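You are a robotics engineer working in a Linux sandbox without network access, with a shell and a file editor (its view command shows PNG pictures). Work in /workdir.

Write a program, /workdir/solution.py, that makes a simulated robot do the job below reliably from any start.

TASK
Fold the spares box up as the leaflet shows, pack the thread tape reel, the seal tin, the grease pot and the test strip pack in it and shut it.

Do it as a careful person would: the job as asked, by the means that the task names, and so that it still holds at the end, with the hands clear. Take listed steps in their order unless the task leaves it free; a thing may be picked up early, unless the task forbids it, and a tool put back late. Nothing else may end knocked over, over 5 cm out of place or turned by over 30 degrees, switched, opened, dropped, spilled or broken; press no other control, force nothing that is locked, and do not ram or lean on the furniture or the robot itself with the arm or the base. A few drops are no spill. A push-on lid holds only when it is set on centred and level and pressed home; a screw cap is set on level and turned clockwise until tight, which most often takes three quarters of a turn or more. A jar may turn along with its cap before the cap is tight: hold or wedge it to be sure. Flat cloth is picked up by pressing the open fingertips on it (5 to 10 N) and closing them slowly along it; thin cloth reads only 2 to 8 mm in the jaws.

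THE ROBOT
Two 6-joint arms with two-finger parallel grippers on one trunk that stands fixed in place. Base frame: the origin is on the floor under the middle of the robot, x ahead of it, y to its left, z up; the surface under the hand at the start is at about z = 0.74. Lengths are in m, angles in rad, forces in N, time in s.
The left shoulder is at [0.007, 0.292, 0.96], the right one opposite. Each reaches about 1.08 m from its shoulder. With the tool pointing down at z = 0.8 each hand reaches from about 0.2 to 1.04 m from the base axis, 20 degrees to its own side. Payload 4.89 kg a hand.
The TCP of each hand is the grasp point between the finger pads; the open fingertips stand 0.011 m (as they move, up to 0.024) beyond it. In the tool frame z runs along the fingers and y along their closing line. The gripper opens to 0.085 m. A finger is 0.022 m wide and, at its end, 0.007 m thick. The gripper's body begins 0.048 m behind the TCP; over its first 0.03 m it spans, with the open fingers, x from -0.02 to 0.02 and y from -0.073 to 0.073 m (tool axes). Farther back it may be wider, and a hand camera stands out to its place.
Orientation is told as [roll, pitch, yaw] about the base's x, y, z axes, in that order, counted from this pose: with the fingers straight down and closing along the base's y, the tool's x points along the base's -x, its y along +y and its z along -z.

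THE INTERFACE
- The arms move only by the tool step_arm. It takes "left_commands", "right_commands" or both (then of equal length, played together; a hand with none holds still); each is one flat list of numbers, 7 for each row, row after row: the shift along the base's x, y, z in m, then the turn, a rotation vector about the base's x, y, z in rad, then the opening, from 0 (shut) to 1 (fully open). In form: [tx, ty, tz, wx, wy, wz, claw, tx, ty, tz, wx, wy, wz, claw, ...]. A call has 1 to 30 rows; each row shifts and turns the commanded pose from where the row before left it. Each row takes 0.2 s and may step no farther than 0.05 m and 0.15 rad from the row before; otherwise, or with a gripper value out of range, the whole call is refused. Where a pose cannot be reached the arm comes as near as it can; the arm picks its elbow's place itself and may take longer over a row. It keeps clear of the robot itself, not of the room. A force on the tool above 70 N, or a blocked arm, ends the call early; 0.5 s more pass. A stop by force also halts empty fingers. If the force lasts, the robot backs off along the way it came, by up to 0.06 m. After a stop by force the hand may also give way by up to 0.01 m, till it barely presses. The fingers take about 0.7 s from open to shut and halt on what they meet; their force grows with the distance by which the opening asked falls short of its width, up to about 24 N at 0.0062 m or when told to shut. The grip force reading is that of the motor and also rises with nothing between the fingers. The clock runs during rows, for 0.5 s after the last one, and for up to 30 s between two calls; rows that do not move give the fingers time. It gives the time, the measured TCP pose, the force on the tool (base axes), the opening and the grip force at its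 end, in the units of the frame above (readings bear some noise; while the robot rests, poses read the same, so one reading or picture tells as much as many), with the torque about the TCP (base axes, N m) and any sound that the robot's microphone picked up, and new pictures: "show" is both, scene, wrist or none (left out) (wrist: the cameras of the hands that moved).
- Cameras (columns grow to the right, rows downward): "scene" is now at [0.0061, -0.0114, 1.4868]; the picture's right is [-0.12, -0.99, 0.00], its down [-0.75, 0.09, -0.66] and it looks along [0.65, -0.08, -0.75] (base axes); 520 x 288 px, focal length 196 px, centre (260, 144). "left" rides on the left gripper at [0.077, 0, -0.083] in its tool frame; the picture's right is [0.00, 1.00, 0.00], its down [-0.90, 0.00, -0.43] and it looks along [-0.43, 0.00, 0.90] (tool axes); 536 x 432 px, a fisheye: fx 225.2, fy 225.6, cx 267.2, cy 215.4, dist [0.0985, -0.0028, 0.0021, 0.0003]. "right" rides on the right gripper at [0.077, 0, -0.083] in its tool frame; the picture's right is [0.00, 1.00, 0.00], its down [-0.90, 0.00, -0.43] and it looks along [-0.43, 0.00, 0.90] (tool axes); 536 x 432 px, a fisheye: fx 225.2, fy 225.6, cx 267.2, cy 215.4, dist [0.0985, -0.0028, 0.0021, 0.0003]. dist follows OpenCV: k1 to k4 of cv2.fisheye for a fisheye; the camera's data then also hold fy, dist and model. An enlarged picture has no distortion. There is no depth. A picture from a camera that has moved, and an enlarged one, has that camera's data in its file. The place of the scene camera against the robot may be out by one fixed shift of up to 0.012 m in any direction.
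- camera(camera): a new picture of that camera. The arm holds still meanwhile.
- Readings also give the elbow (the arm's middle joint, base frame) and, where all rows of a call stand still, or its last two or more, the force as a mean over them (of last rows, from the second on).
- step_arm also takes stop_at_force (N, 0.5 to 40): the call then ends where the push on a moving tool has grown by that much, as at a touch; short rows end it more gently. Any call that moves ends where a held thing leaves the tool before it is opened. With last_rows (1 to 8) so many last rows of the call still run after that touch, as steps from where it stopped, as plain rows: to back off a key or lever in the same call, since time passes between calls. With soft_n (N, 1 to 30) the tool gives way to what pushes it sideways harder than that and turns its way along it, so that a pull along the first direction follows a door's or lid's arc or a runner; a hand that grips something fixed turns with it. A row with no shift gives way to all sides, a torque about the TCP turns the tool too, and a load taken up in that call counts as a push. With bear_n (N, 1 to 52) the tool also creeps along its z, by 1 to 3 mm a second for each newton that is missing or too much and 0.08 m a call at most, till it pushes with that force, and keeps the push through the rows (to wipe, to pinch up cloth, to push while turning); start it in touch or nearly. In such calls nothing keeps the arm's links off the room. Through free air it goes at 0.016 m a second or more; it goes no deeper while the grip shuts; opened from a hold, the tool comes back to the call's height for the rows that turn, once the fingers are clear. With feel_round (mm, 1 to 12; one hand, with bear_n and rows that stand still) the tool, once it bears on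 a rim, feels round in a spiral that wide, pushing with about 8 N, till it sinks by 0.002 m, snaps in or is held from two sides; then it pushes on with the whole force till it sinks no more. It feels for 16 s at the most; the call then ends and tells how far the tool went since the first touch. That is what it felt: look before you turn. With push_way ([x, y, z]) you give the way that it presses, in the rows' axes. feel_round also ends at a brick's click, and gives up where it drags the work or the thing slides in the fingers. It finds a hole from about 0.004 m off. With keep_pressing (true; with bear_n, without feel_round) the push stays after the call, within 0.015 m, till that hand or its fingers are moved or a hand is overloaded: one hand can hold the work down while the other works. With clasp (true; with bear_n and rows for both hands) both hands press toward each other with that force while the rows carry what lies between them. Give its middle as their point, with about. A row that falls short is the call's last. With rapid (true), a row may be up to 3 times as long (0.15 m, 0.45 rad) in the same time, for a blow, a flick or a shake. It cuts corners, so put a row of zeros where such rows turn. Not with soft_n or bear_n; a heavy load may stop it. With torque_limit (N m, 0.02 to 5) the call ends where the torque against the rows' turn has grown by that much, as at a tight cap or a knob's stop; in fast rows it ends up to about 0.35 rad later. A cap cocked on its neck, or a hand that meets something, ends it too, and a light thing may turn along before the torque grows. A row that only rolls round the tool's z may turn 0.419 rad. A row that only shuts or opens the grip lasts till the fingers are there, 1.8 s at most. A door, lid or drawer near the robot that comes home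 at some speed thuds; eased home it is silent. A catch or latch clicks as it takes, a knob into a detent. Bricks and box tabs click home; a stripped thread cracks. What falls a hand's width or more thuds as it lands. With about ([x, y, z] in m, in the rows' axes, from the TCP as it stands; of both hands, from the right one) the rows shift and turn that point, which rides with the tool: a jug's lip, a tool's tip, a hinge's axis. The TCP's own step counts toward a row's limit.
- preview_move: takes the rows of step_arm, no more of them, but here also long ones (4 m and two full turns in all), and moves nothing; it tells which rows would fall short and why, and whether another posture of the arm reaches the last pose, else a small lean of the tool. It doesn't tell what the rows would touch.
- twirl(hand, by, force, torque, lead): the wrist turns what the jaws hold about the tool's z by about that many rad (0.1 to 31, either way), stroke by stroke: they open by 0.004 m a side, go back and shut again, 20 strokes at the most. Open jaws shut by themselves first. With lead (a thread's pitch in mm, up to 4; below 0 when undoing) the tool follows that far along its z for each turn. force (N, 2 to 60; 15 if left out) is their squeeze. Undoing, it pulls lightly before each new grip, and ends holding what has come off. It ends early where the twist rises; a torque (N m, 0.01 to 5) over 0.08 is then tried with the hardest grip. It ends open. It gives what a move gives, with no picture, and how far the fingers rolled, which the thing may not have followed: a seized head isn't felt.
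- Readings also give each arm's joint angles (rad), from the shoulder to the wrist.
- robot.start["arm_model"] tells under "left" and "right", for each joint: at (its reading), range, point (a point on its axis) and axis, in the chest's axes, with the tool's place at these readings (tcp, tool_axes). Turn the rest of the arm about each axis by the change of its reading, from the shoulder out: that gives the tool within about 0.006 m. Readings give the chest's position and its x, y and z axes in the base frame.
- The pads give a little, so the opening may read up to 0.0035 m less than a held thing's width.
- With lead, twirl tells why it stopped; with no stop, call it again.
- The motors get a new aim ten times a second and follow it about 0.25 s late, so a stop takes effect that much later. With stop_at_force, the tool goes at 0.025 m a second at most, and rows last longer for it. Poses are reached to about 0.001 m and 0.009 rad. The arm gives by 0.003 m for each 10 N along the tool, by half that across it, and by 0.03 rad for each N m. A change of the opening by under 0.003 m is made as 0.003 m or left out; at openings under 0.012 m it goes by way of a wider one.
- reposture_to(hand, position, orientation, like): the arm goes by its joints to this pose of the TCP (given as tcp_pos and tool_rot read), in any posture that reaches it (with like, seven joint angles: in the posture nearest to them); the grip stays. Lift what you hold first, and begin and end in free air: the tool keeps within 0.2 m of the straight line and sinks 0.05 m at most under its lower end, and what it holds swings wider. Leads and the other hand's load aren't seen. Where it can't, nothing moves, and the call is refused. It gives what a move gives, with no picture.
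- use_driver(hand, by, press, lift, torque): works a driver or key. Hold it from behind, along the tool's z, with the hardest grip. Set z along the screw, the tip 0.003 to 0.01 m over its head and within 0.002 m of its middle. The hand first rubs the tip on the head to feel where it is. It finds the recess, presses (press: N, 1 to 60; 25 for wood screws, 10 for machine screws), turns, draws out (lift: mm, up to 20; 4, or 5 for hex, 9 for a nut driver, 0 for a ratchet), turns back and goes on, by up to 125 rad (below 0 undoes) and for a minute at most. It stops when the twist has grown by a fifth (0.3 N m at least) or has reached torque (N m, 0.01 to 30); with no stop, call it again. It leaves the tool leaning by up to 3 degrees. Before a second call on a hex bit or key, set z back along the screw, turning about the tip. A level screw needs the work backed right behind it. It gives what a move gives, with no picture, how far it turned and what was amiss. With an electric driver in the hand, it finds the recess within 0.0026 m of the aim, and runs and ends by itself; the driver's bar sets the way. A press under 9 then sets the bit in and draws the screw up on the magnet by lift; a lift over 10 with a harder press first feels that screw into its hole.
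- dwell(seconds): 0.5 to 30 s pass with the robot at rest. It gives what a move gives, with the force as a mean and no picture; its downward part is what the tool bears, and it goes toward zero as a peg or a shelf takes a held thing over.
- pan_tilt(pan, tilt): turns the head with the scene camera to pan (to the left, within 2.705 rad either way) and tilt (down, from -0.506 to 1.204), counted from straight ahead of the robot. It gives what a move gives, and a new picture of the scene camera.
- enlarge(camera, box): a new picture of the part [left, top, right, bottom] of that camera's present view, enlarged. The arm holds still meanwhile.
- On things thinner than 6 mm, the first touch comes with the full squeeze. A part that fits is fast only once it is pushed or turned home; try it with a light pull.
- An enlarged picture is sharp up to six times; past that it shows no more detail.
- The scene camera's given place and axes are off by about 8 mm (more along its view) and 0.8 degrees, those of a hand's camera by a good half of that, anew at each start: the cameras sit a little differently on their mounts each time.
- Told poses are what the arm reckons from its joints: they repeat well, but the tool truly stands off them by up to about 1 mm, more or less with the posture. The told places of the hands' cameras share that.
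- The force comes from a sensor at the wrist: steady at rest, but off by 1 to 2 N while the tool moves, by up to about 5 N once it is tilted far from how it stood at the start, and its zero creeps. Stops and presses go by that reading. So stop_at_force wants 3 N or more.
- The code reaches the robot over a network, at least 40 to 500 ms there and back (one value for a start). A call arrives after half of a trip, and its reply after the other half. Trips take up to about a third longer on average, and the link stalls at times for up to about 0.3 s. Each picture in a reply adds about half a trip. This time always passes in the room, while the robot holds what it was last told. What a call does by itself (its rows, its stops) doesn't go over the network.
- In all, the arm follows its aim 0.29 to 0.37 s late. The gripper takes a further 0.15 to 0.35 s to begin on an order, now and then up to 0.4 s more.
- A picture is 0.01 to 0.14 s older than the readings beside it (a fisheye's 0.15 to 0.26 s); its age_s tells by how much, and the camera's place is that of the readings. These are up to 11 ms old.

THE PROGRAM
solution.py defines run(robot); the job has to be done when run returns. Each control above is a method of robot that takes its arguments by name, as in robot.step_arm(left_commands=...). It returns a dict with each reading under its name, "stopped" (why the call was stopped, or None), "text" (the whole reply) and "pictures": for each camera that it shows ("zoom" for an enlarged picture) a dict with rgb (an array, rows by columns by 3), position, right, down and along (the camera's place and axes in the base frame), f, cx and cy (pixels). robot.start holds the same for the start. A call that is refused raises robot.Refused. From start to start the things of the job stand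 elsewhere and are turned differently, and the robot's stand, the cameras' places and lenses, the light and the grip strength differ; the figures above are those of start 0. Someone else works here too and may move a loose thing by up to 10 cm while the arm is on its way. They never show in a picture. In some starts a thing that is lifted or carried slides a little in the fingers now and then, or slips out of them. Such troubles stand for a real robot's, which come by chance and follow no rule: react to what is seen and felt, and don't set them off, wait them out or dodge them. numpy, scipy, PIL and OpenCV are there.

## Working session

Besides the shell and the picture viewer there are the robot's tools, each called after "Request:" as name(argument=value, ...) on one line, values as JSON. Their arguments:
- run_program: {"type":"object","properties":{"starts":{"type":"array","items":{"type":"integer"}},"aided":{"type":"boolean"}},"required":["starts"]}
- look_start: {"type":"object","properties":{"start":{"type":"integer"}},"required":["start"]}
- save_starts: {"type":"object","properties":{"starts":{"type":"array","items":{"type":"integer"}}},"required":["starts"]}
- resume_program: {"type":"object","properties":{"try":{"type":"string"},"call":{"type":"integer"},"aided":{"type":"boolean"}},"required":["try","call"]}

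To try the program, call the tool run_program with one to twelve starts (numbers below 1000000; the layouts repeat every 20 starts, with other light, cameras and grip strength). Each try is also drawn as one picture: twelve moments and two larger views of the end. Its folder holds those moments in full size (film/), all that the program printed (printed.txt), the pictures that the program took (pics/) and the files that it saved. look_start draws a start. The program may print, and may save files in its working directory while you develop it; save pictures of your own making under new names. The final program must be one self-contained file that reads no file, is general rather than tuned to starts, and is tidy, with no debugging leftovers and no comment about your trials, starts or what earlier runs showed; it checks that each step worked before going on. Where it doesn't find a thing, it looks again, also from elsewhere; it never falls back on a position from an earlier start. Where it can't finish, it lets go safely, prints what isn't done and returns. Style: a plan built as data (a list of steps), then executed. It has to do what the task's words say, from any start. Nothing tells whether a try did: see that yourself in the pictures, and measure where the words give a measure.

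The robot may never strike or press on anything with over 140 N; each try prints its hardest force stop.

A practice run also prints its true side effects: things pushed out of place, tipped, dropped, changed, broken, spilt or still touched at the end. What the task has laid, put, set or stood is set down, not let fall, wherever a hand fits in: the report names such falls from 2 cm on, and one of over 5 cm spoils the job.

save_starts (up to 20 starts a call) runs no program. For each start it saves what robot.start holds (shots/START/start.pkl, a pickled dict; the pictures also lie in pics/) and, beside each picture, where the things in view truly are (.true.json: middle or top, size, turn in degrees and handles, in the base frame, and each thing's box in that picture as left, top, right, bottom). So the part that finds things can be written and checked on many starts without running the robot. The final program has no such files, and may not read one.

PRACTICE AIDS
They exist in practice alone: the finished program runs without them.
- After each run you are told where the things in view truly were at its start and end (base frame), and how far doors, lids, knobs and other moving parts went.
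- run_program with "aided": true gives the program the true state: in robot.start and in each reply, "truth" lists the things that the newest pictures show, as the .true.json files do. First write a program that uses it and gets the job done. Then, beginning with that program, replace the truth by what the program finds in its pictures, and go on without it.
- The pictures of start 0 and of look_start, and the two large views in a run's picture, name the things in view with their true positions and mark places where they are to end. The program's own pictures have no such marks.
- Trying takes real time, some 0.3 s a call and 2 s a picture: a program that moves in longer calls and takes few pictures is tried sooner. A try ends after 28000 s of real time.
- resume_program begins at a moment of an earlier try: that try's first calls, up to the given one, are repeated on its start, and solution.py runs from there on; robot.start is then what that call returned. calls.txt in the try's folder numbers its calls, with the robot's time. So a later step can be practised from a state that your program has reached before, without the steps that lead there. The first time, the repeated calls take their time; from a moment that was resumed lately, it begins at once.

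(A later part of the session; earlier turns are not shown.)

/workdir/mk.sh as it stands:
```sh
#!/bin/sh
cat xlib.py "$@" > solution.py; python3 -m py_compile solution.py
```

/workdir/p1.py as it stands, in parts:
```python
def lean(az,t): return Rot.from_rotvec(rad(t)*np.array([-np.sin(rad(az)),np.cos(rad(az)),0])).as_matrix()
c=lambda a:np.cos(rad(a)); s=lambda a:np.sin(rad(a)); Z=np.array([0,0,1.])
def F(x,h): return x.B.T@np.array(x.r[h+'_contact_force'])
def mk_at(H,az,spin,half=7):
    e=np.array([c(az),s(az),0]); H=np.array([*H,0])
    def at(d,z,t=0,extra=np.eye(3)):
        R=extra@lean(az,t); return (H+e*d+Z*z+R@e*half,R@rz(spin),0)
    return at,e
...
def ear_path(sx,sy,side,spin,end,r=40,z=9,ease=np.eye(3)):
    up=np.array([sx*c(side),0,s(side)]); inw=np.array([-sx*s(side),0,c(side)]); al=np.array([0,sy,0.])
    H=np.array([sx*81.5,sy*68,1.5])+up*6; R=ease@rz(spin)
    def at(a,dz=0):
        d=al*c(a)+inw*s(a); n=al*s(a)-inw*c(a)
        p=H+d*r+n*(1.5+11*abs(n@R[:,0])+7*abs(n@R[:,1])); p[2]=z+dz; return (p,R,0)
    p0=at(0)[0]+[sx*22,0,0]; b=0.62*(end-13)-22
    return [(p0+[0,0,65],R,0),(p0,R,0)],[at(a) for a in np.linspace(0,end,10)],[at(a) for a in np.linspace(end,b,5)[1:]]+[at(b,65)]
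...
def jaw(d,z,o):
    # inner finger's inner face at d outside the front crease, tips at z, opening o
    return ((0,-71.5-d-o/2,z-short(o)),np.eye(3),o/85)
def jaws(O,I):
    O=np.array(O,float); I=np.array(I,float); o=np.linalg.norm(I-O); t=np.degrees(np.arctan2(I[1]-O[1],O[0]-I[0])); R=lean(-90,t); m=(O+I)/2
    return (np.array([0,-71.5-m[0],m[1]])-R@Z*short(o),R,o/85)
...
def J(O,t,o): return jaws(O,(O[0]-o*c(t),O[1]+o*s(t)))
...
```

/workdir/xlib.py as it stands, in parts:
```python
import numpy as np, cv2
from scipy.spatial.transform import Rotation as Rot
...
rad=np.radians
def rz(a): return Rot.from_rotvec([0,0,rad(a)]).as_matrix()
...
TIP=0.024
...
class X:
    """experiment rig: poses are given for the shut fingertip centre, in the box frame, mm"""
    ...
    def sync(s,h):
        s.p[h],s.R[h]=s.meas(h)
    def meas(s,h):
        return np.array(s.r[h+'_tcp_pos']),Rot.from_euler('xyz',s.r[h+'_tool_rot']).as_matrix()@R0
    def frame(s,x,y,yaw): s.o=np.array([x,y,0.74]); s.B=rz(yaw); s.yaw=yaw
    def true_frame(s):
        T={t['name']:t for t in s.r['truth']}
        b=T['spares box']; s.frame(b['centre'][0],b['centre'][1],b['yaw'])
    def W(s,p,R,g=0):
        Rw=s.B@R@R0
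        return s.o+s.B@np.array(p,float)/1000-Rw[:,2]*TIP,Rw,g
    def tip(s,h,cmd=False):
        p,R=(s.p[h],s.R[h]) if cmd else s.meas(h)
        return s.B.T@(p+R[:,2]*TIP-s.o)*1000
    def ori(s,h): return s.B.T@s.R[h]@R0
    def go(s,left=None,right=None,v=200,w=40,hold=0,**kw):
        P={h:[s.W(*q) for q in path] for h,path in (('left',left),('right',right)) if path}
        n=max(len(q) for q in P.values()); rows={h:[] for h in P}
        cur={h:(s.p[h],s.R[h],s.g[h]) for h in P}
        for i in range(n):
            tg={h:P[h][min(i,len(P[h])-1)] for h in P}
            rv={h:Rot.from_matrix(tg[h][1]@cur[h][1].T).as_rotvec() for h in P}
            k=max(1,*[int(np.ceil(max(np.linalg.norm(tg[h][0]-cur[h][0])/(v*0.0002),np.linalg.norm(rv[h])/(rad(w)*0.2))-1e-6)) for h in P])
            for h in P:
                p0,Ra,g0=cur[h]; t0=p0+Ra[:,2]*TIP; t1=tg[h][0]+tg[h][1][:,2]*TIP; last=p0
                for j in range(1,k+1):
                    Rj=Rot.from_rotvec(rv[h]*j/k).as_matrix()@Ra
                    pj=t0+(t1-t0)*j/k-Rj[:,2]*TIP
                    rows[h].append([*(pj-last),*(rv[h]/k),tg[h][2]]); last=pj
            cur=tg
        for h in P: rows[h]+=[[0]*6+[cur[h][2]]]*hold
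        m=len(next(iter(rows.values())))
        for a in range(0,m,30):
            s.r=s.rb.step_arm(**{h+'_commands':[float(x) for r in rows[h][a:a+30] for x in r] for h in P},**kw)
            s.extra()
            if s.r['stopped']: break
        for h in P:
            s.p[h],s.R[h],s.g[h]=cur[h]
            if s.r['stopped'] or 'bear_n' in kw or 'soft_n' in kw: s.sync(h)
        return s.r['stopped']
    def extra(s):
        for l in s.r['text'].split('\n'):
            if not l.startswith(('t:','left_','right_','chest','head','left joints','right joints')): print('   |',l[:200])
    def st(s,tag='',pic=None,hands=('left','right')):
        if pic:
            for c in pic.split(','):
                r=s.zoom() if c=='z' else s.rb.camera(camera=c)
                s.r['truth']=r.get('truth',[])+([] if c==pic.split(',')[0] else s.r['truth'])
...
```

```bash
cd /workdir && python3 - <<'EOF'
s=open('xlib.py').read()
a=s.index("    def go(s,"); b=s.index("    def extra(s)")
s=s[:a]+'''    def go(s,left=None,right=None,v=200,w=40,hold=0,**kw):
        P={h:[s.W(*q) for q in path] for h,path in (('left',left),('right',right)) if path}
        n=max(len(q) for q in P.values()); HH=('left','right'); rows={h:[] for h in HH}
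        cur={h:(s.p[h],s.R[h],s.g[h]) for h in HH}
        for i in range(n):
            tg={h:P[h][min(i,len(P[h])-1)] if h in P else cur[h] for h in HH}
            rv={h:Rot.from_matrix(tg[h][1]@cur[h][1].T).as_rotvec() for h in HH}
            k=max(1,*[int(np.ceil(max(np.linalg.norm(tg[h][0]-cur[h][0])/(v*0.0002),np.linalg.norm(rv[h])/(rad(w)*0.2))-1e-6)) for h in P])
            for h in HH:
                p0,Ra,g0=cur[h]; t0=p0+Ra[:,2]*TIP; t1=tg[h][0]+tg[h][1][:,2]*TIP
                for j in range(1,k+1):
                    Rj=Rot.from_rotvec(rv[h]*j/k).as_matrix()@Ra
                    rows[h].append((t0+(t1-t0)*j/k-Rj[:,2]*TIP,Rj,tg[h][2]))
            cur=tg
        for h in HH: rows[h]+=[cur[h]]*hold
        a=0; send=list(P)
        while a<len(rows['left']):
            cmd={}
            for h in send:
                cmd[h+'_commands']=o=[]
                for p,R,g in rows[h][a:a+30]:
                    d=p-s.p[h]; r=Rot.from_matrix(R@s.R[h].T).as_rotvec(); r*=min(1,.149/(np.linalg.norm(r)+1e-9)); d*=min(1,.0499/(np.linalg.norm(d)+1e-9))
                    o+=[float(x) for x in (*d,*r,g)]; s.p[h],s.R[h],s.g[h]=s.p[h]+d,Rot.from_rotvec(r).as_matrix()@s.R[h],g
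            s.r=s.rb.step_arm(**cmd,**kw); why=s.r['stopped']
            if not why: s.extra(); a+=30; continue
            for h in HH: s.sync(h)
            if 'held thing' not in why: s.extra(); break
            a+=int(re.search(r'stopped in row (\\d+)',s.r['text'])[1])-1; send=HH; print('   (left tool)')
        if 'bear_n' in kw or 'soft_n' in kw:
            for h in P: s.sync(h)
        return why
'''+s[b:]
s=s.replace("import numpy as np, cv2","import numpy as np, cv2, re")
open('xlib.py','w').write(s)
EOF
tail -5 runs/024*/calls.txt; cat > e2.py <<'EOF'
def run(robot):
    x=X(robot); x.frame(0.632,0.005,-0.7); h='right'; go=lambda p,**k:x.go(right=p,**k); H=(h,)
    x.p['left']=x.p['left']-[0,0,.011]
    g=lambda:f"o{x.r['right_opening']*1000:.0f}/{x.g[h]*85:.0f} g{x.r['right_grip_force']:.0f}"
    go([J((30,25),55,50)],v=60)
    for O,I in (((7,33),(-22,74)),((6,31),(-27,63)),((5,30),(-28,53)),((2,29),(-31,47)),((0,27),(-30,37)),((0,22),(-24,24)),((0,18),(-14,18)),((0,17),(-8,17))):
        if go([jaws(O,I)],v=30,w=25,hold=2): return
        x.st(str(I)+g(),'z' if I[1] in(53,37,24,17) else None,H)
        if F(x,h)[2]>40: return
    go([jaw(-16,19,25)],hold=3); go([jaw(-16,80,25)]); x.st('end','z')
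EOF
./mk.sh p1.py e2.py
```

```text
59 134.0 s step_arm
60 134.4 s enlarge
61 136.3 s step_arm
62 138.7 s step_arm
63 140.7 s step_arm
```

Request:
resume_program(try="024_start9", call=60, aided=true)

```text
start 9: the program ran to its end; ended at 154 s after 12 calls; force stops 0; side effects: sb box is still touched; sb box front is still touched; sb box roll is still touched; sb box inner is still touched; picture: runs/025_start9/film.png
truly, at the start (base frame, m): spares box middle [0.627, 0.001, 0.741], turned 0.0 degrees; thread tape reel middle [0.667, -0.489, 0.752], turned 63.0 degrees; spares box inside top [0.627, 0.002, 0.743], turned 0.0 degrees; seal tin middle [0.709, -0.404, 0.753], turned 63.0 degrees; grease pot middle [0.577, -0.445, 0.753], turned 63.0 degrees; test strip pack middle [0.615, -0.357, 0.752], turned 63.0 degrees; spares box left side middle [0.522, 0.001, 0.741], turned to -0.0 degrees (shut 90.0, open 0.0); spares box left front ear middle [0.522, -0.096, 0.741], turned to -0.0 degrees (shut 90.0, open 0.0); spares box left back ear middle [0.523, 0.096, 0.741], turned to 0.0 degrees (shut 90.0, open 0.0); spares box front wall middle [0.627, -0.095, 0.741], turned to -0.0 degrees (shut 90.0, open 0.0); spares box wall top middle [0.627, -0.121, 0.741], turned to -0.0 degrees (shut 90.0, open 0.0); spares box inner wall middle [0.626, -0.148, 0.741], turned to 0.0 degrees (shut 90.0, open 0.0); spares box back wall middle [0.628, 0.096, 0.741], turned to -0.0 degrees (shut 90.0, open 0.0); spares box left lid wing middle [0.533, 0.189, 0.741], turned to 0.0 degrees (shut 90.0, open 0.0); spares box right side middle [0.732, 0.0, 0.741], turned to -0.0 degrees (shut 90.0, open 0.0); spares box right front ear middle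 [0.732, -0.097, 0.741], turned to -0.0 degrees (shut 90.0, open 0.0)
truly, at the end (base frame, m): spares box middle [0.633, 0.004, 0.741], turned -1.0 degrees; spares box inside top [0.633, 0.006, 0.743], turned -1.0 degrees; seal tin middle [0.709, -0.404, 0.753], turned 63.0 degrees; test strip pack middle [0.615, -0.357, 0.752], turned 63.0 degrees; spares box inner wall middle [0.632, -0.039, 0.792], turned to 82.4 degrees (shut 90.0, open 0.0); spares box wall top middle [0.632, -0.063, 0.792], turned to 10.0 degrees (shut 90.0, open 0.0); spares box front wall middle [0.632, -0.065, 0.765], turned to 94.3 degrees (shut 90.0, open 0.0); spares box left back ear middle [0.574, 0.078, 0.769], turned to 80.7 degrees (shut 90.0, open 0.0); spares box back wall middle [0.634, 0.1, 0.741], turned to 0.0 degrees (shut 90.0, open 0.0); spares box right front ear middle [0.694, -0.047, 0.768], turned to 126.0 degrees (shut 90.0, open 0.0); spares box left front ear middle [0.57, -0.046, 0.768], turned to 126.4 degrees (shut 90.0, open 0.0); spares box right back ear middle [0.693, 0.076, 0.769], turned to 82.3 degrees (shut 90.0, open 0.0); spares box left side middle [0.547, 0.005, 0.765], turned to 80.9 degrees (shut 90.0, open 0.0); spares box right side middle [0.718, 0.004, 0.765], turned to 80.9 degrees (shut 90.0, open 0.0); spares box lid middle [0.635, 0.19, 0.741], turned to -0.0 degrees (shut 90.0, open 0.0); spares box left lid wing middle [0.54, 0.194, 0.742], turned to 0.0 degrees (shut 90.0, open 0.0)
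truly, parts that move: spares box left side turns from 90 (shut) to 0 (open) degrees: -0 at the start, -0 to 80.9 on the way, 80.9 at the end; spares box left front ear turns from 90 (shut) to 0 (open) degrees: -0 at the start, -0 to 126.4 on the way, 126.4 at the end; spares box left back ear turns from 90 (shut) to 0 (open) degrees: 0 at the start, 0 to 80.8 on the way, 80.7 at the end; spares box front wall turns from 90 (shut) to 0 (open) degrees: -0 at the start, -0 to 95 on the way, 94.3 at the end; spares box wall top turns from 90 (shut) to 0 (open) degrees: -0 at the start, -0 to 10.5 on the way, 10 at the end; spares box inner wall turns from 90 (shut) to 0 (open) degrees: 0 at the start, 0 to 85.4 on the way, 82.4 at the end; spares box back wall turns from 90 (shut) to 0 (open) degrees: -0 at the start, -0 to -0 on the way, 0 at the end; spares box left lid wing turns from 90 (shut) to 0 (open) degrees: 0 at the start, 0 to 0 on the way, 0 at the end
(-22, 74)o51/50 g3 t139 R[0.5,-62.9,50.9] F[-1.4,-3.7,1.1] LS=66 RS=66 LFE=87 RFE=87 LBE=81 RBE=82 FW=75 WT=8 IW=68 box[0,0,1] -0 tilt0
   (left tool)
(-27, 63)o47/46 g4 t142 R[0.9,-58.7,49.3] F[3.4,0.5,11.9] LS=66 RS=67 LFE=100 RFE=100 LBE=81 RBE=82 FW=83 WT=8 IW=69 box[0,0,1] -0 tilt0
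(-28, 53)o44/40 g11 t144 R[1.1,-56.3,49.3] F[1.2,6.2,23.3] LS=69 RS=69 LFE=107 RFE=107 LBE=81 RBE=82 FW=86 WT=8 IW=73 box[0,0,1] -0 tilt0
(-31, 47)o42/38 g14 t147 R[0.9,-52.2,47.5] F[1.0,8.8,25.6] LS=72 RS=72 LFE=115 RFE=115 LBE=81 RBE=82 FW=91 WT=8 IW=75 box[1,0,1] -0 tilt0
(-30, 37)o37/32 g17 t150 R[1.0,-51.1,45.6] F[-1.1,10.3,32.4] LS=79 RS=79 LFE=126 RFE=125 LBE=81 RBE=82 FW=95 WT=8 IW=81 box[1,0,1] -0 tilt0
(-24, 24)o34/24 g28 t153 R[1.5,-52.0,48.7] F[-9.7,9.0,54.4] LS=81 RS=81 LFE=126 RFE=126 LBE=81 RBE=82 FW=94 WT=10 IW=82 box[1,0,1] -0 tilt0
```

```bash
cd /workdir
cat >> p1.py <<'EOF'
def pry2(x,h,H,az,w,spin,ease=np.eye(3),bite=5):
    at,e=mk_at(H,az,spin,11); go=lambda p,**k:x.go(**{h:p},**k)
    go([at(w+8,70),at(w+8,8)],hold=1); f0=F(x,h)
    go([at(w+8,-2.2)],v=25,hold=1); z0=x.tip(h)[2]; fz=(F(x,h)-f0)[2]
    r=w-bite; log=[]
    for k in range(3):
        go([at(w+8,z0-.2)]*(k==0)+[at(r,z0-.2)],v=30,hold=1); f=(F(x,h)-f0)@e; edge=(x.tip(h)-at(0,0)[0])@e; log.append((round(float(r),1),round(float(f),1),round(float(x.tip(h)[2]-z0),1)))
        if edge-r>bite*0.65: break
        r=edge-bite
    go([at((r+bite*.5*a/50)*c(a)+1.5*s(a),z0+(r+bite*a/50)*s(a)) for a in (8,16,24,32,40,50)],v=40)
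    x.st(f'pry z0={z0:.1f} fz={fz:.1f} {log} edge={edge:.1f} f={(F(x,h)-f0)@e:.1f}',hands=())
    return at,z0,edge
def arc(at,r,angles,R=np.eye(3)): return [at(r*c(a)+1.5*s(a),1.5+r*s(a)-1.5*c(a),0,R) for a in angles]
EOF
cat > e3.py <<'EOF'
def run(robot):
    x=X(robot); x.true_frame(); h='left'; go=lambda p,**k:x.go(left=p,**k)
    RH=lean(-90,32)@rz(90)
    x.go(left=[((-148,18,120),rz(0),0)],right=[((0,-150,150),RH,0)])
    x.go(right=[((0,-25,20),RH,0)])
    x.go(right=[((-2,-25,-4),RH,0)],v=30); x.st('hold')
    for sx,tests in ((-1,((142,0),(142,0),(142,0),(142,15),(142,30))),(1,((142,15),(160,0),(175,0),(195,0)))):
        at,z0,edge=pry2(x,h,(sx*81.5,18),90-90*sx,47,0)
        for end,wait in tests:
            go(arc(at,34,np.linspace(90,end,6),lean(90,6)),v=70,hold=1)
            if wait: robot.dwell(seconds=wait)
            x.st(f'{end},{wait}',None,(h,)); go(arc(at,34,np.linspace(end,55,5)),v=120,hold=2); x.st('  rel',None,())
        go([at(25,75)])
    robot.dwell(seconds=20); x.st('end','z',())
EOF
./mk.sh p1.py e3.py
```

```text
(no output)
```

Request:
run_program(starts=[9], aided=true)

```text
start 9: the program ran to its end; ended at 159 s after 36 calls; force stops 0; side effects: sb box is still touched; picture: runs/026_start9/film.png
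truly, at the start (base frame, m): spares box middle [0.627, 0.001, 0.741], turned 0.0 degrees; thread tape reel middle [0.667, -0.489, 0.752], turned 63.0 degrees; spares box inside top [0.627, 0.002, 0.743], turned 0.0 degrees; seal tin middle [0.709, -0.404, 0.753], turned 63.0 degrees; grease pot middle [0.577, -0.445, 0.753], turned 63.0 degrees; test strip pack middle [0.615, -0.357, 0.752], turned 63.0 degrees; spares box left side middle [0.522, 0.001, 0.741], turned to -0.0 degrees (shut 90.0, open 0.0); spares box left front ear middle [0.522, -0.096, 0.741], turned to -0.0 degrees (shut 90.0, open 0.0); spares box left back ear middle [0.523, 0.096, 0.741], turned to 0.0 degrees (shut 90.0, open 0.0); spares box front wall middle [0.627, -0.095, 0.741], turned to -0.0 degrees (shut 90.0, open 0.0); spares box wall top middle [0.627, -0.121, 0.741], turned to -0.0 degrees (shut 90.0, open 0.0); spares box inner wall middle [0.626, -0.148, 0.741], turned to 0.0 degrees (shut 90.0, open 0.0); spares box back wall middle [0.628, 0.096, 0.741], turned to -0.0 degrees (shut 90.0, open 0.0); spares box left lid wing middle [0.533, 0.189, 0.741], turned to 0.0 degrees (shut 90.0, open 0.0); spares box right side middle [0.732, 0.0, 0.741], turned to -0.0 degrees (shut 90.0, open 0.0); spares box right front ear middle [0.732, -0.097, 0.741], turned to -0.0 degrees (shut 90.0, open 0.0)
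truly, at the end (base frame, m): spares box middle [0.628, 0.001, 0.741], turned 0.0 degrees; thread tape reel middle [0.667, -0.489, 0.752], turned 63.0 degrees; spares box inside top [0.628, 0.003, 0.743], turned 0.0 degrees; seal tin middle [0.709, -0.404, 0.753], turned 63.0 degrees; grease pot middle [0.577, -0.445, 0.753], turned 63.0 degrees; test strip pack middle [0.615, -0.357, 0.752], turned 63.0 degrees; spares box front wall middle [0.628, -0.094, 0.742], turned to 0.0 degrees (shut 90.0, open 0.0); spares box wall top middle [0.628, -0.121, 0.742], turned to -0.0 degrees (shut 90.0, open 0.0); spares box right side middle [0.733, 0.001, 0.742], turned to 0.1 degrees (shut 90.0, open 0.0); spares box left side middle [0.523, 0.001, 0.742], turned to 0.1 degrees (shut 90.0, open 0.0); spares box inner wall middle [0.628, -0.148, 0.742], turned to -0.0 degrees (shut 90.0, open 0.0); spares box left front ear middle [0.523, -0.096, 0.742], turned to 0.0 degrees (shut 90.0, open 0.0); spares box right front ear middle [0.733, -0.097, 0.742], turned to 0.0 degrees (shut 90.0, open 0.0); spares box right back ear middle [0.733, 0.095, 0.742], turned to 0.0 degrees (shut 90.0, open 0.0); spares box back wall middle [0.628, 0.096, 0.741], turned to 0.0 degrees (shut 90.0, open 0.0); spares box left back ear middle [0.523, 0.096, 0.742], turned to 0.0 degrees (shut 90.0, open 0.0)
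truly, parts that move: spares box left side turns from 90 (shut) to 0 (open) degrees: -0 at the start, -0 to 0.1 on the way, 0.1 at the end; spares box left front ear turns from 90 (shut) to 0 (open) degrees: -0 at the start, -0 to -0 on the way, 0 at the end; spares box left back ear turns from 90 (shut) to 0 (open) degrees: 0 at the start, 0 to 0 on the way, 0 at the end; spares box front wall turns from 90 (shut) to 0 (open) degrees: -0 at the start, -0 to -0 on the way, 0 at the end; spares box wall top turns from 90 (shut) to 0 (open) degrees: -0 at the start, -0 to -0 on the way, -0 at the end; spares box inner wall turns from 90 (shut) to 0 (open) degrees: 0 at the start, 0 to 0 on the way, -0 at the end; spares box back wall turns from 90 (shut) to 0 (open) degrees: -0 at the start, -0 to -0 on the way, 0 at the end; spares box left lid wing turns from 90 (shut) to 0 (open) degrees: 0 at the start, 0 to 0 on the way, 0 at the end
hold t7 L[-148.1,17.5,120.5] F[0.4,0.3,0.8] R[-1.1,-24.8,8.6] F[-4.4,-1.9,29.7] box[0,0,1] 0 tilt0
pry z0=-0.1 fz=4.6 [(42.0, 10.0, 0.4)] edge=46.0 f=0.0 t16 box[2,0,1] -1 tilt0
142,0 t18 L[-66.8,17.4,24.6] F[-0.3,0.4,0.8] box[2,0,1] -1 tilt0
  rel t21 box[2,0,1] -1 tilt0
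142,0 t23 L[-66.5,17.8,24.2] F[0.0,0.4,0.6] box[2,0,1] -1 tilt0
  rel t26 box[2,0,1] -1 tilt0
142,0 t28 L[-66.6,17.8,24.6] F[0.0,0.3,0.9] box[2,0,1] -1 tilt0
  rel t31 box[2,0,1] -1 tilt0
142,15 t34 L[-66.7,18.3,23.5] F[0.0,0.4,1.0] box[2,0,1] -1 tilt0
  rel t52 box[2,0,1] -1 tilt0
142,30 t54 L[-66.6,17.8,23.9] F[0.0,0.3,1.3] box[2,0,1] -1 tilt0
  rel t88 box[2,0,1] -1 tilt0
pry z0=-0.3 fz=3.7 [(42.0, 11.4, 1.9)] edge=47.2 f=-0.5 t98 box[0,0,1] 0 tilt0
142,15 t101 L[66.8,17.6,24.7] F[0.0,0.5,0.8] box[0,0,1] 0 tilt0
  rel t120 box[1,0,1] 0 tilt0
160,0 t122 L[61.6,18.1,15.5] F[0.4,0.5,0.5] box[1,0,1] 0 tilt0
  rel t125 box[1,0,1] 0 tilt0
175,0 t127 L[58.9,17.8,6.6] F[0.7,0.0,1.3] box[1,0,1] 0 tilt0
  rel t130 box[1,0,1] 0 tilt0
195,0 t132 L[59.3,18.3,2.6] F[-3.3,2.9,17.8] box[1,0,1] 0 tilt0
  rel t135 box[1,0,1] 0 tilt0
end t137 box[1,0,1] 0 tilt0
```

```bash
cd /workdir && python3 - <<'EOF'
s=open('p1.py').read()
a=s.index("def pry2("); b=s.index("def arc(")
s=s[:a]+'''def pry2(x,h,H,az,w,spin,push=9.5,top=50):
    at,e=mk_at(H,az,spin,11); go=lambda p,**k:x.go(**{h:p},**k)
    out=x.W(*at(w,0))[0]-[0,.29 if h=='left' else -.29,0]; out[2]=0; k=.33*(x.B@e)@out/np.linalg.norm(out)
    go([at(w+8,70),at(w+8,8)],hold=1)
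    go([at(w+8,-2.2)],v=25,hold=1); z0=x.tip(h)[2]
    go([at(w+8,z0+2),at(w+5,z0+.6)],v=25,hold=2); f0=F(x,h); z=z0+.4-(x.tip(h)[2]-z0-.6)
    r=w-3; z-=k*3; log=[round(float(x.tip(h)[2]-z0),1)]
    for i in range(6):
        go([at(r,z)],v=30,hold=2); f=F(x,h)-f0; edge=(x.tip(h)-at(0,0)[0])@e; dz=x.tip(h)[2]-z0
        log.append(f'r{r:.1f} e{edge:.1f} f{f@e:.1f} fz{f[2]:.1f} dz{dz:.1f}')
        miss=push-(f@e-.7*max(f[2]-1,0))
        if miss<1.2 and dz<1 and f[2]<3: break
        step=np.clip(miss/2.1,0,3.5); r-=step; z+=-k*step-(dz-.3)+max(f[2]-1,0)/2.5
    b=edge-r
    go([at(r,z+1),at(r,z+2.5)],v=8)
    go([at(edge*c(a)-b*(1-.5*a/50)+1.5*s(a),z+(z0-z)*a/50+edge*s(a)) for a in np.linspace(0,top,8)[1:]],v=40)
    x.st(f'pry z0={z0:.1f} {log} f={(F(x,h)-f0)@e:.1f}',hands=())
    return at,(F(x,h)-f0)@e>1.5,edge
'''+s[b:]
open('p1.py','w').write(s)
s=open('e3.py').read()
s=s.replace("at,z0,edge=pry2(x,h,(sx*81.5,18),90-90*sx,47,0)","at,ok,edge=pry2(x,h,(sx*81.5,18),90-90*sx,47,0)\n        if not ok: continue").replace("(-2,-25,-4)","(-4,-25,-7)")
open('e3.py','w').write(s)
EOF
./mk.sh p1.py e3.py
```

```text
(no output)
```

Request:
run_program(starts=[9], aided=true)

```text
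start 9: the program ran to its end; ended at 61 s after 22 calls; force stops 0; side effects: sb box is still touched; picture: runs/027_start9/film.png
truly, at the start (base frame, m): spares box middle [0.627, 0.001, 0.741], turned 0.0 degrees; thread tape reel middle [0.667, -0.489, 0.752], turned 63.0 degrees; spares box inside top [0.627, 0.002, 0.743], turned 0.0 degrees; seal tin middle [0.709, -0.404, 0.753], turned 63.0 degrees; grease pot middle [0.577, -0.445, 0.753], turned 63.0 degrees; test strip pack middle [0.615, -0.357, 0.752], turned 63.0 degrees; spares box left side middle [0.522, 0.001, 0.741], turned to -0.0 degrees (shut 90.0, open 0.0); spares box left front ear middle [0.522, -0.096, 0.741], turned to -0.0 degrees (shut 90.0, open 0.0); spares box left back ear middle [0.523, 0.096, 0.741], turned to 0.0 degrees (shut 90.0, open 0.0); spares box front wall middle [0.627, -0.095, 0.741], turned to -0.0 degrees (shut 90.0, open 0.0); spares box wall top middle [0.627, -0.121, 0.741], turned to -0.0 degrees (shut 90.0, open 0.0); spares box inner wall middle [0.626, -0.148, 0.741], turned to 0.0 degrees (shut 90.0, open 0.0); spares box back wall middle [0.628, 0.096, 0.741], turned to -0.0 degrees (shut 90.0, open 0.0); spares box left lid wing middle [0.533, 0.189, 0.741], turned to 0.0 degrees (shut 90.0, open 0.0); spares box right side middle [0.732, 0.0, 0.741], turned to -0.0 degrees (shut 90.0, open 0.0); spares box right front ear middle [0.732, -0.097, 0.741], turned to -0.0 degrees (shut 90.0, open 0.0)
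truly, at the end (base frame, m): spares box middle [0.628, 0.001, 0.741], turned 0.0 degrees; thread tape reel middle [0.667, -0.489, 0.752], turned 63.0 degrees; spares box inside top [0.628, 0.002, 0.743], turned 0.0 degrees; seal tin middle [0.709, -0.404, 0.753], turned 63.0 degrees; grease pot middle [0.577, -0.445, 0.753], turned 63.0 degrees; test strip pack middle [0.615, -0.357, 0.752], turned 63.0 degrees; spares box front wall middle [0.627, -0.094, 0.742], turned to 0.0 degrees (shut 90.0, open 0.0); spares box right side middle [0.733, 0.0, 0.742], turned to 0.0 degrees (shut 90.0, open 0.0); spares box wall top middle [0.627, -0.121, 0.742], turned to -0.0 degrees (shut 90.0, open 0.0); spares box right back ear middle [0.733, 0.095, 0.742], turned to 0.0 degrees (shut 90.0, open 0.0); spares box left side middle [0.522, 0.001, 0.742], turned to 0.1 degrees (shut 90.0, open 0.0); spares box inner wall middle [0.627, -0.148, 0.742], turned to -0.0 degrees (shut 90.0, open 0.0); spares box left front ear middle [0.522, -0.096, 0.742], turned to 0.0 degrees (shut 90.0, open 0.0); spares box right front ear middle [0.732, -0.097, 0.742], turned to 0.0 degrees (shut 90.0, open 0.0); spares box back wall middle [0.628, 0.096, 0.741], turned to 0.0 degrees (shut 90.0, open 0.0); spares box left back ear middle [0.523, 0.096, 0.742], turned to 0.0 degrees (shut 90.0, open 0.0)
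truly, parts that move: spares box left side turns from 90 (shut) to 0 (open) degrees: -0 at the start, -0 to 1.4 on the way, 0.1 at the end; spares box left front ear turns from 90 (shut) to 0 (open) degrees: -0 at the start, -0 to -0 on the way, 0 at the end; spares box left back ear turns from 90 (shut) to 0 (open) degrees: 0 at the start, 0 to 0 on the way, 0 at the end; spares box front wall turns from 90 (shut) to 0 (open) degrees: -0 at the start, -0 to -0 on the way, 0 at the end; spares box wall top turns from 90 (shut) to 0 (open) degrees: -0 at the start, -0 to -0 on the way, -0 at the end; spares box inner wall turns from 90 (shut) to 0 (open) degrees: 0 at the start, 0 to 0 on the way, -0 at the end; spares box back wall turns from 90 (shut) to 0 (open) degrees: -0 at the start, -0 to -0 on the way, 0 at the end; spares box left lid wing turns from 90 (shut) to 0 (open) degrees: 0 at the start, 0 to 0 on the way, 0 at the end
hold t7 L[-148.1,17.6,120.6] F[0.3,0.3,0.5] R[-1.3,-24.7,8.4] F[0.1,0.4,34.6] box[0,0,1] 0 tilt0
pry z0=-0.2 [1.4, 'r44.0 e47.1 f8.8 fz1.3 dz1.6', 'r43.6 e47.0 f11.5 fz5.9 dz1.3', 'r42.9 e46.9 f10.6 fz1.7 dz1.3', 'r42.9 e46.9 f11.3 fz3.8 dz1.3', 'r42.8 e46.8 f10.9 fz4.0 dz1.3', 'r42.5 e46.7 f11.0 fz4.0 dz1.3'] f=-0.4 t27 box[1,0,1] 0 tilt0
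pry z0=-0.2 [1.5, 'r44.0 e47.3 f8.4 fz-0.1 dz0.9'] f=-0.3 t39 box[0,0,1] 0 tilt0
end t39 box[1,0,1] 0 tilt0
```

```bash
cd /workdir
python3 - <<'EOF'
s=open('p1.py').read()
a=s.index("def pry2("); b=s.index("def arc(")
s=s[:a]+'''def pry2(x,h,H,az,w,spin,bite=8,top=36):
    at,e=mk_at(H,az,spin,11); go=lambda p,**k:x.go(**{h:p},**k)
    out=x.W(*at(w,0))[0]-[0,.29 if h=='left' else -.29,0]; out[2]=0; k=.33*(x.B@e)@out/np.linalg.norm(out)
    go([at(w+8,70),at(w+8,8)],hold=1); f0=F(x,h)
    go([at(w+8,-2.2)],v=25,hold=1); z0=x.tip(h)[2]-.3
    edge=w; log=[]; path=[at(w+7,z0),at(w,z0)]
    for i in range(4):
        r=edge-bite; z=z0-k*bite*(1 if k>0 else .5)
        go(path+[at(r,z,2)],v=30,hold=2); path=[]; f=F(x,h)-f0; edge=(x.tip(h)-at(0,0)[0])@e
        log.append(f'r{r:.1f} e{edge:.1f} f{f@e:.1f} fz{f[2]:.1f} dz{x.tip(h)[2]-z0:.1f} tilt{np.degrees(-(x.B.T@x.meas(h)[1][:,2])@e):.1f}')
        if edge-r>bite-1.2: break
    go([at(r,z+1,2),at(r,z+3,2)],v=10)
    go([at(r*c(a)+1.5*s(a),z+1.5+r*s(a),2) for a in np.linspace(0,top,9)[1:]],v=25,hold=1)
    f=(F(x,h)-f0)@e; x.st(f'pry z0={z0:.1f} {log} f={f:.1f}',hands=())
    kk=w*.2
    go([at(w+3,r*s(top)),at(w+5,z0+2),at(w-3,z0+2)]+[at((w-3)*c(a)+1.5*s(a),1.5+w*s(a)-kk) for a in (20,30,40,50,60)],v=60); x.st('second',None,(h,))
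    return at,(F(x,h)-f0)@e>1.5,edge
'''+s[b:]
open('p1.py','w').write(s)
s=open('e3.py').read()
s=s.replace("(-4,-25,-7)","(-5,-25,-10)")
open('e3.py','w').write(s)
EOF
./mk.sh p1.py e3.py
```

```text
(no output)
```

Request:
run_program(starts=[9], aided=true)

```text
start 9: the program ran to its end; ended at 171 s after 41 calls; force stops 0; side effects: sb box is still touched; picture: runs/028_start9/film.png
truly, at the start (base frame, m): spares box middle [0.627, 0.001, 0.741], turned 0.0 degrees; thread tape reel middle [0.667, -0.489, 0.752], turned 63.0 degrees; spares box inside top [0.627, 0.002, 0.743], turned 0.0 degrees; seal tin middle [0.709, -0.404, 0.753], turned 63.0 degrees; grease pot middle [0.577, -0.445, 0.753], turned 63.0 degrees; test strip pack middle [0.615, -0.357, 0.752], turned 63.0 degrees; spares box left side middle [0.522, 0.001, 0.741], turned to -0.0 degrees (shut 90.0, open 0.0); spares box left front ear middle [0.522, -0.096, 0.741], turned to -0.0 degrees (shut 90.0, open 0.0); spares box left back ear middle [0.523, 0.096, 0.741], turned to 0.0 degrees (shut 90.0, open 0.0); spares box front wall middle [0.627, -0.095, 0.741], turned to -0.0 degrees (shut 90.0, open 0.0); spares box wall top middle [0.627, -0.121, 0.741], turned to -0.0 degrees (shut 90.0, open 0.0); spares box inner wall middle [0.626, -0.148, 0.741], turned to 0.0 degrees (shut 90.0, open 0.0); spares box back wall middle [0.628, 0.096, 0.741], turned to -0.0 degrees (shut 90.0, open 0.0); spares box left lid wing middle [0.533, 0.189, 0.741], turned to 0.0 degrees (shut 90.0, open 0.0); spares box right side middle [0.732, 0.0, 0.741], turned to -0.0 degrees (shut 90.0, open 0.0); spares box right front ear middle [0.732, -0.097, 0.741], turned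 to -0.0 degrees (shut 90.0, open 0.0)
truly, at the end (base frame, m): spares box middle [0.627, 0.001, 0.741], turned 0.0 degrees; thread tape reel middle [0.667, -0.489, 0.752], turned 63.0 degrees; spares box inside top [0.627, 0.002, 0.743], turned 0.0 degrees; seal tin middle [0.709, -0.404, 0.753], turned 63.0 degrees; grease pot middle [0.577, -0.445, 0.753], turned 63.0 degrees; test strip pack middle [0.615, -0.357, 0.752], turned 63.0 degrees; spares box front wall middle [0.627, -0.095, 0.742], turned to 0.0 degrees (shut 90.0, open 0.0); spares box right side middle [0.708, 0.001, 0.765], turned to 90.7 degrees (shut 90.0, open 0.0); spares box wall top middle [0.627, -0.122, 0.742], turned to -0.0 degrees (shut 90.0, open 0.0); spares box left side middle [0.541, 0.001, 0.765], turned to 80.7 degrees (shut 90.0, open 0.0); spares box left front ear middle [0.541, -0.097, 0.765], turned to -1.2 degrees (shut 90.0, open 0.0); spares box right back ear middle [0.725, 0.089, 0.765], turned to -39.1 degrees (shut 90.0, open 0.0); spares box inner wall middle [0.627, -0.148, 0.742], turned to -0.0 degrees (shut 90.0, open 0.0); spares box right front ear middle [0.726, -0.09, 0.765], turned to -39.1 degrees (shut 90.0, open 0.0); spares box back wall middle [0.627, 0.096, 0.741], turned to 0.0 degrees (shut 90.0, open 0.0); spares box left back ear middle [0.541, 0.095, 0.765], turned to -1.2 degrees (shut 90.0, open 0.0)
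truly, parts that move: spares box left side turns from 90 (shut) to 0 (open) degrees: -0 at the start, -0 to 135.7 on the way, 80.7 at the end; spares box left front ear turns from 90 (shut) to 0 (open) degrees: -0 at the start, -2.6 to -0 on the way, -1.2 at the end; spares box left back ear turns from 90 (shut) to 0 (open) degrees: 0 at the start, -2.6 to 0 on the way, -1.2 at the end; spares box front wall turns from 90 (shut) to 0 (open) degrees: -0 at the start, -0 to 0.1 on the way, 0 at the end; spares box wall top turns from 90 (shut) to 0 (open) degrees: -0 at the start, -0 to -0 on the way, -0 at the end; spares box inner wall turns from 90 (shut) to 0 (open) degrees: 0 at the start, 0 to 0 on the way, -0 at the end; spares box back wall turns from 90 (shut) to 0 (open) degrees: -0 at the start, -0 to -0 on the way, 0 at the end; spares box left lid wing turns from 90 (shut) to 0 (open) degrees: 0 at the start, 0 to 0 on the way, 0 at the end
hold t8 L[-148.2,17.6,120.8] F[0.0,0.3,0.9] R[-1.4,-24.6,8.4] F[-1.8,-0.1,42.0] box[0,0,1] 0 tilt0
pry z0=-0.4 ['r39.0 e45.2 f16.4 fz-0.2 dz0.6 tilt0.8', 'r37.2 e44.4 f19.8 fz0.9 dz0.7 tilt0.7'] f=16.7 t20 LS=32 box[3,-1,1] -1 tilt0
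second t23 L[-118.4,17.2,34.7] F[-6.9,0.6,3.4] LS=54 box[3,-1,1] -1 tilt0
142,0 t25 L[-66.9,17.3,26.2] F[-2.6,0.3,5.0] LS=134 box[3,-1,1] -1 tilt0
  rel t28 LS=70 LFE=-1 LBE=-1 box[3,-1,1] -1 tilt0
142,0 t30 L[-67.1,17.8,25.8] F[-3.0,-0.5,6.3] LS=135 LFE=-2 LBE=-2 box[3,-1,1] -1 tilt0
  rel t33 LS=74 LFE=-1 LBE=-1 box[3,-1,1] -1 tilt0
142,0 t36 L[-67.5,17.7,25.6] F[-2.4,-0.2,5.1] LS=135 LFE=-1 LBE=-1 box[3,-1,1] -1 tilt0
  rel t38 LS=77 LFE=-1 LBE=-1 box[3,-1,1] -1 tilt0
142,15 t40 L[-67.1,17.9,25.3] F[-2.7,0.7,4.9] LS=136 LFE=-2 LBE=-2 box[3,-1,1] -1 tilt0
  rel t59 LS=81 LFE=-1 LBE=-1 box[3,-1,1] -1 tilt0
142,30 t61 L[-67.3,18.0,25.5] F[-2.5,0.4,4.9] LS=135 LFE=-2 LBE=-2 box[3,-1,1] -1 tilt0
  rel t95 LS=81 LFE=-1 LBE=-1 box[3,-1,1] -1 tilt0
pry z0=-0.6 ['r39.0 e46.2 f19.2 fz2.1 dz0.7 tilt0.7'] f=14.1 t108 LS=81 RS=33 LFE=-1 LBE=-1 box[-1,-1,1] 0 tilt0
second t111 L[118.5,17.9,34.1] F[5.0,-0.9,1.0] LS=81 RS=57 LFE=-1 LBE=-1 box[-1,-1,1] 0 tilt0
142,15 t113 L[68.2,18.2,26.8] F[4.4,0.2,3.9] LS=81 RS=135 LFE=-1 RFE=-1 LBE=-1 RBE=-1 box[-1,-1,1] 0 tilt0
  rel t133 LS=81 RS=80 LFE=-1 RFE=-1 LBE=-1 RBE=-1 box[-1,-1,1] 0 tilt0
160,0 t135 L[65.7,18.4,22.1] F[7.2,2.5,14.4] LS=81 RS=143 LFE=-1 RFE=-16 LBE=-1 RBE=-16 box[-1,-1,1] 0 tilt0
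  rel t138 LS=81 RS=83 LFE=-1 RFE=-6 LBE=-1 RBE=-6 box[-1,-1,1] 0 tilt0
175,0 t140 L[63.6,18.4,19.4] F[5.4,3.8,25.9] LS=81 RS=149 LFE=-1 RFE=-32 LBE=-1 RBE=-32 box[-1,-1,1] 0 tilt0
  rel t143 LS=81 RS=86 LFE=-1 RFE=-27 LBE=-1 RBE=-27 box[-1,-1,1] 0 tilt0
195,0 t145 L[61.2,18.1,12.3] F[-2.8,4.9,37.4] LS=81 RS=162 LFE=-1 RFE=-79 LBE=-1 RBE=-79 box[0,-1,1] 0 tilt0
  rel t148 LS=81 RS=91 LFE=-1 RFE=-39 LBE=-1 RBE=-39 box[0,-1,1] 0 tilt0
end t149 LS=81 RS=91 LFE=-1 RFE=-39 LBE=-1 RBE=-39 box[0,0,1] 0 tilt0
```

```bash
cd /workdir
python3 - <<'EOF'
s=open('p1.py').read()
s=s.replace("+7*abs(n@R[:,1])","+12*abs(n@R[:,1])").replace("if edge-r>bite-1.2: break","if f@e>14.5: break")
open('p1.py','w').write(s)
EOF
cat > e_sides.py <<'EOF'
def run(robot):
    x=X(robot); x.true_frame(); h='left'; go=lambda p,**k:x.go(left=p,**k)
    RH=lean(-90,32)@rz(90); LH=lean(90,32)@rz(-90)
    x.go(left=[((-148,18,120),rz(0),0)],right=[((0,-150,150),RH,0)])
    x.go(right=[((0,-25,20),RH,0)])
    x.go(right=[((-5,-25,-10),RH,0)],v=30)
    for sx in (-1,1):
        at,ok,edge=pry2(x,h,(sx*81.5,18),90-90*sx,47,0)
        go(arc(at,34,np.linspace(90,152,6),lean(90,6)),v=70,hold=24)
        x.st('over',None,(h,)); go(arc(at,34,np.linspace(152,60,5))+[at(25,75)],v=100)
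    for sx in (1,-1):
        a,b,d=ear_path(sx,1,85,0,145,r=36,ease=lean(90,8))
        x.go(left=a); x.go(left=b,v=70,hold=18); x.st('ear',None,()); x.go(left=d,v=100)
    x.go(left=[((0,60,75),LH,0),((0,25,20),LH,0)]); x.go(left=[((-5,25,-10),LH,0)],v=30); x.st('hold','z')
    x.go(right=[((0,-25,20),RH,0),((0,-70,75),RH,0),((0,-110,80),lean(-90,8)@rz(90),0)])
    for sx in (1,-1):
        a,b,d=ear_path(sx,-1,85,90,140,ease=lean(-90,8))
        x.go(right=a); x.go(right=b,v=70,hold=18); x.st('ear',None,()); x.go(right=d,v=100)
    x.st('rel','z',())
EOF
./mk.sh p1.py e_sides.py
```

```text
(no output)
```

Request:
run_program(starts=[9], aided=true)

```text
start 9: the program ran to its end; ended at 116 s after 38 calls; force stops 0; side effects: sb box is still touched; picture: runs/029_start9/film.png
truly, at the start (base frame, m): spares box middle [0.627, 0.001, 0.741], turned 0.0 degrees; thread tape reel middle [0.667, -0.489, 0.752], turned 63.0 degrees; spares box inside top [0.627, 0.002, 0.743], turned 0.0 degrees; seal tin middle [0.709, -0.404, 0.753], turned 63.0 degrees; grease pot middle [0.577, -0.445, 0.753], turned 63.0 degrees; test strip pack middle [0.615, -0.357, 0.752], turned 63.0 degrees; spares box left side middle [0.522, 0.001, 0.741], turned to -0.0 degrees (shut 90.0, open 0.0); spares box left front ear middle [0.522, -0.096, 0.741], turned to -0.0 degrees (shut 90.0, open 0.0); spares box left back ear middle [0.523, 0.096, 0.741], turned to 0.0 degrees (shut 90.0, open 0.0); spares box front wall middle [0.627, -0.095, 0.741], turned to -0.0 degrees (shut 90.0, open 0.0); spares box wall top middle [0.627, -0.121, 0.741], turned to -0.0 degrees (shut 90.0, open 0.0); spares box inner wall middle [0.626, -0.148, 0.741],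 turned to 0.0 degrees (shut 90.0, open 0.0); spares box back wall middle [0.628, 0.096, 0.741], turned to -0.0 degrees (shut 90.0, open 0.0); spares box left lid wing middle [0.533, 0.189, 0.741], turned to 0.0 degrees (shut 90.0, open 0.0); spares box right side middle [0.732, 0.0, 0.741], turned to -0.0 degrees (shut 90.0, open 0.0); spares box right front ear middle [0.732, -0.097, 0.741], turned to -0.0 degrees (shut 90.0, open 0.0)
truly, at the end (base frame, m): spares box middle [0.627, 0.0, 0.741], turned 0.0 degrees; thread tape reel middle [0.667, -0.489, 0.752], turned 63.0 degrees; spares box inside top [0.627, 0.002, 0.743], turned 0.0 degrees; seal tin middle [0.709, -0.404, 0.753], turned 63.0 degrees; grease pot middle [0.577, -0.445, 0.753], turned 63.0 degrees; test strip pack middle [0.615, -0.357, 0.752], turned 63.0 degrees; spares box back wall middle [0.628, 0.095, 0.741], turned to 0.0 degrees (shut 90.0, open 0.0); spares box left back ear middle [0.569, 0.074, 0.768], turned to 77.5 degrees (shut 90.0, open 0.0); spares box right back ear middle [0.687, 0.073, 0.769], turned to 79.2 degrees (shut 90.0, open 0.0); spares box left front ear middle [0.57, -0.075, 0.769], turned to 76.4 degrees (shut 90.0, open 0.0); spares box left side middle [0.543, 0.001, 0.765], turned to 82.3 degrees (shut 90.0, open 0.0); spares box right side middle [0.712, 0.0, 0.765], turned to 81.4 degrees (shut 90.0, open 0.0); spares box front wall middle [0.627, -0.095, 0.742], turned to 0.0 degrees (shut 90.0, open 0.0); spares box wall top middle [0.627, -0.122, 0.742], turned to -0.0 degrees (shut 90.0, open 0.0); spares box inner wall middle [0.626, -0.148, 0.742], turned to -0.0 degrees (shut 90.0, open 0.0); spares box right front ear middle [0.684, -0.075, 0.769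], turned to 76.4 degrees (shut 90.0, open 0.0)
truly, parts that move: spares box left side turns from 90 (shut) to 0 (open) degrees: -0 at the start, -0 to 142 on the way, 82.3 at the end; spares box left front ear turns from 90 (shut) to 0 (open) degrees: -0 at the start, -16.6 to 134.2 on the way, 76.4 at the end; spares box left back ear turns from 90 (shut) to 0 (open) degrees: 0 at the start, -16.6 to 136.1 on the way, 77.5 at the end; spares box front wall turns from 90 (shut) to 0 (open) degrees: -0 at the start, -0 to 0.1 on the way, 0 at the end; spares box wall top turns from 90 (shut) to 0 (open) degrees: -0 at the start, -0 to -0 on the way, -0 at the end; spares box inner wall turns from 90 (shut) to 0 (open) degrees: 0 at the start, 0 to 0 on the way, -0 at the end; spares box back wall turns from 90 (shut) to 0 (open) degrees: -0 at the start, -0 to -0 on the way, 0 at the end; spares box left lid wing turns from 90 (shut) to 0 (open) degrees: 0 at the start, 0 to 0 on the way, 0 at the end
pry z0=-0.4 ['r39.0 e44.8 f16.3 fz0.2 dz0.8 tilt1.1'] f=14.3 t18 LS=33 box[2,-1,1] -1 tilt0
second t21 L[-119.0,17.0,33.5] F[-6.0,0.2,1.2] LS=54 box[2,-1,1] -1 tilt0
over t30 L[-64.1,17.5,23.1] F[-4.7,1.4,8.5] LS=142 LFE=-17 LBE=-17 box[3,-1,1] -1 tilt0
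pry z0=-0.5 ['r39.0 e46.6 f18.2 fz0.3 dz0.4 tilt0.8'] f=15.0 t44 LS=83 RS=33 LFE=-4 LBE=-4 box[0,-1,1] 0 tilt0
second t48 L[119.0,18.0,33.4] F[5.1,1.5,0.6] LS=83 RS=56 LFE=-4 LBE=-4 box[0,-1,1] 0 tilt0
over t56 L[66.0,18.2,23.8] F[4.1,0.6,8.7] LS=83 RS=140 LFE=-4 RFE=-12 LBE=-4 RBE=-12 box[0,-1,1] 0 tilt0
ear t67 LS=83 RS=81 LFE=-4 LBE=-4 RBE=139 box[0,-1,1] 0 tilt0
ear t79 LS=83 RS=80 LFE=-4 LBE=136 RBE=79 box[0,-1,1] 0 tilt0
hold t88 L[-1.3,25.5,7.8] F[-2.6,2.5,43.9] R[-1.8,-25.4,8.2] F[-1.2,-2.4,40.9] LS=81 RS=80 LFE=-4 LBE=78 RBE=79 box[0,-1,1] 0 tilt0
ear t100 LS=81 RS=82 LFE=-4 RFE=134 LBE=78 RBE=79 box[0,-1,1] 0 tilt0
ear t112 LS=83 RS=81 LFE=134 RFE=76 LBE=78 RBE=79 box[0,-1,1] 0 tilt0
rel t115 LS=82 RS=81 LFE=76 RFE=76 LBE=78 RBE=79 box[0,-1,1] 0 tilt0
```

```bash
cd /workdir; cat > e2.py <<'EOF'
def run(robot):
    x=X(robot); x.frame(0.627,0.0,0); h='right'; go=lambda p,**k:x.go(right=p,**k); H=(h,)
    LH=lean(90,32)@rz(-90); x.p['left'],x.R['left'],_=x.W((-5,26,-10),LH)
    g=lambda:f"o{x.r['right_opening']*1000:.0f}/{x.g[h]*85:.0f} g{x.r['right_grip_force']:.0f}"
    x.go(left=[((0,25,20),LH,0),((0,-89,20),LH,0)],right=[((0,-185,80),rz(90),0)]); x.go(left=[((-5,-89,-10),LH,0)],v=30)
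    at,ok,edge=pry2(x,h,(0,-122),-90,47.5,90)
    go(arc(at,36,np.linspace(90,138,5),lean(-90,12)),v=70,hold=12); x.st('over',None,H)
    go(arc(at,36,np.linspace(138,55,5),lean(-90,8))+[at(35,75)],v=100)
    x.go(left=[((0,-89,20),LH,0),((0,20,20),LH,0)]); x.go(left=[((-5,20,-10),LH,0)],v=30); x.st('hold','z',())
    x.true_frame()
    at,e=mk_at((0,-71.5),-90,90,11)
    go([at(85,70),at(85,6)]); go([at(62,-.3),at(48,-0.6)],v=40,hold=1); x.st('corner',None,H)
    go([at(48*c(a)+2*s(a),1.8+48*s(a)-2*c(a)) for a in (10,20,30,40)],v=30)
    go([at(20,32),at(4,32)],v=40); x.st('up',None,H)
    go([at(30,27),at(70,30,10)],v=80); at,e=mk_at((0,-71.5),-90,0); go([at(85,50,50)])
    go([J((65,22),55,50)],hold=3); x.st('out '+g(),'z',H); x.true_frame()
    go([J((30,25),55,50)],v=60)
    for O,I in (((5,33),(-24,72)),((3,31),(-29,61)),((1,30),(-31,52)),((0,27),(-30,42)),((0,24),(-25,32)),((0,22),(-19,25)),((0,19),(-13,20)),((0,17),(-8,17))):
        if go([jaws(O,I)],v=30,w=25,hold=2): return
        x.st(str(I)+g(),'z' if I[1] in(52,32,20,17) else None,H)
        if F(x,h)[2]>40: return
    go([jaw(-16,19,25)],hold=3); go([jaw(-16,80,25)]); x.st('end','z')
EOF
./mk.sh p1.py e2.py
```

```text
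(no output)
```

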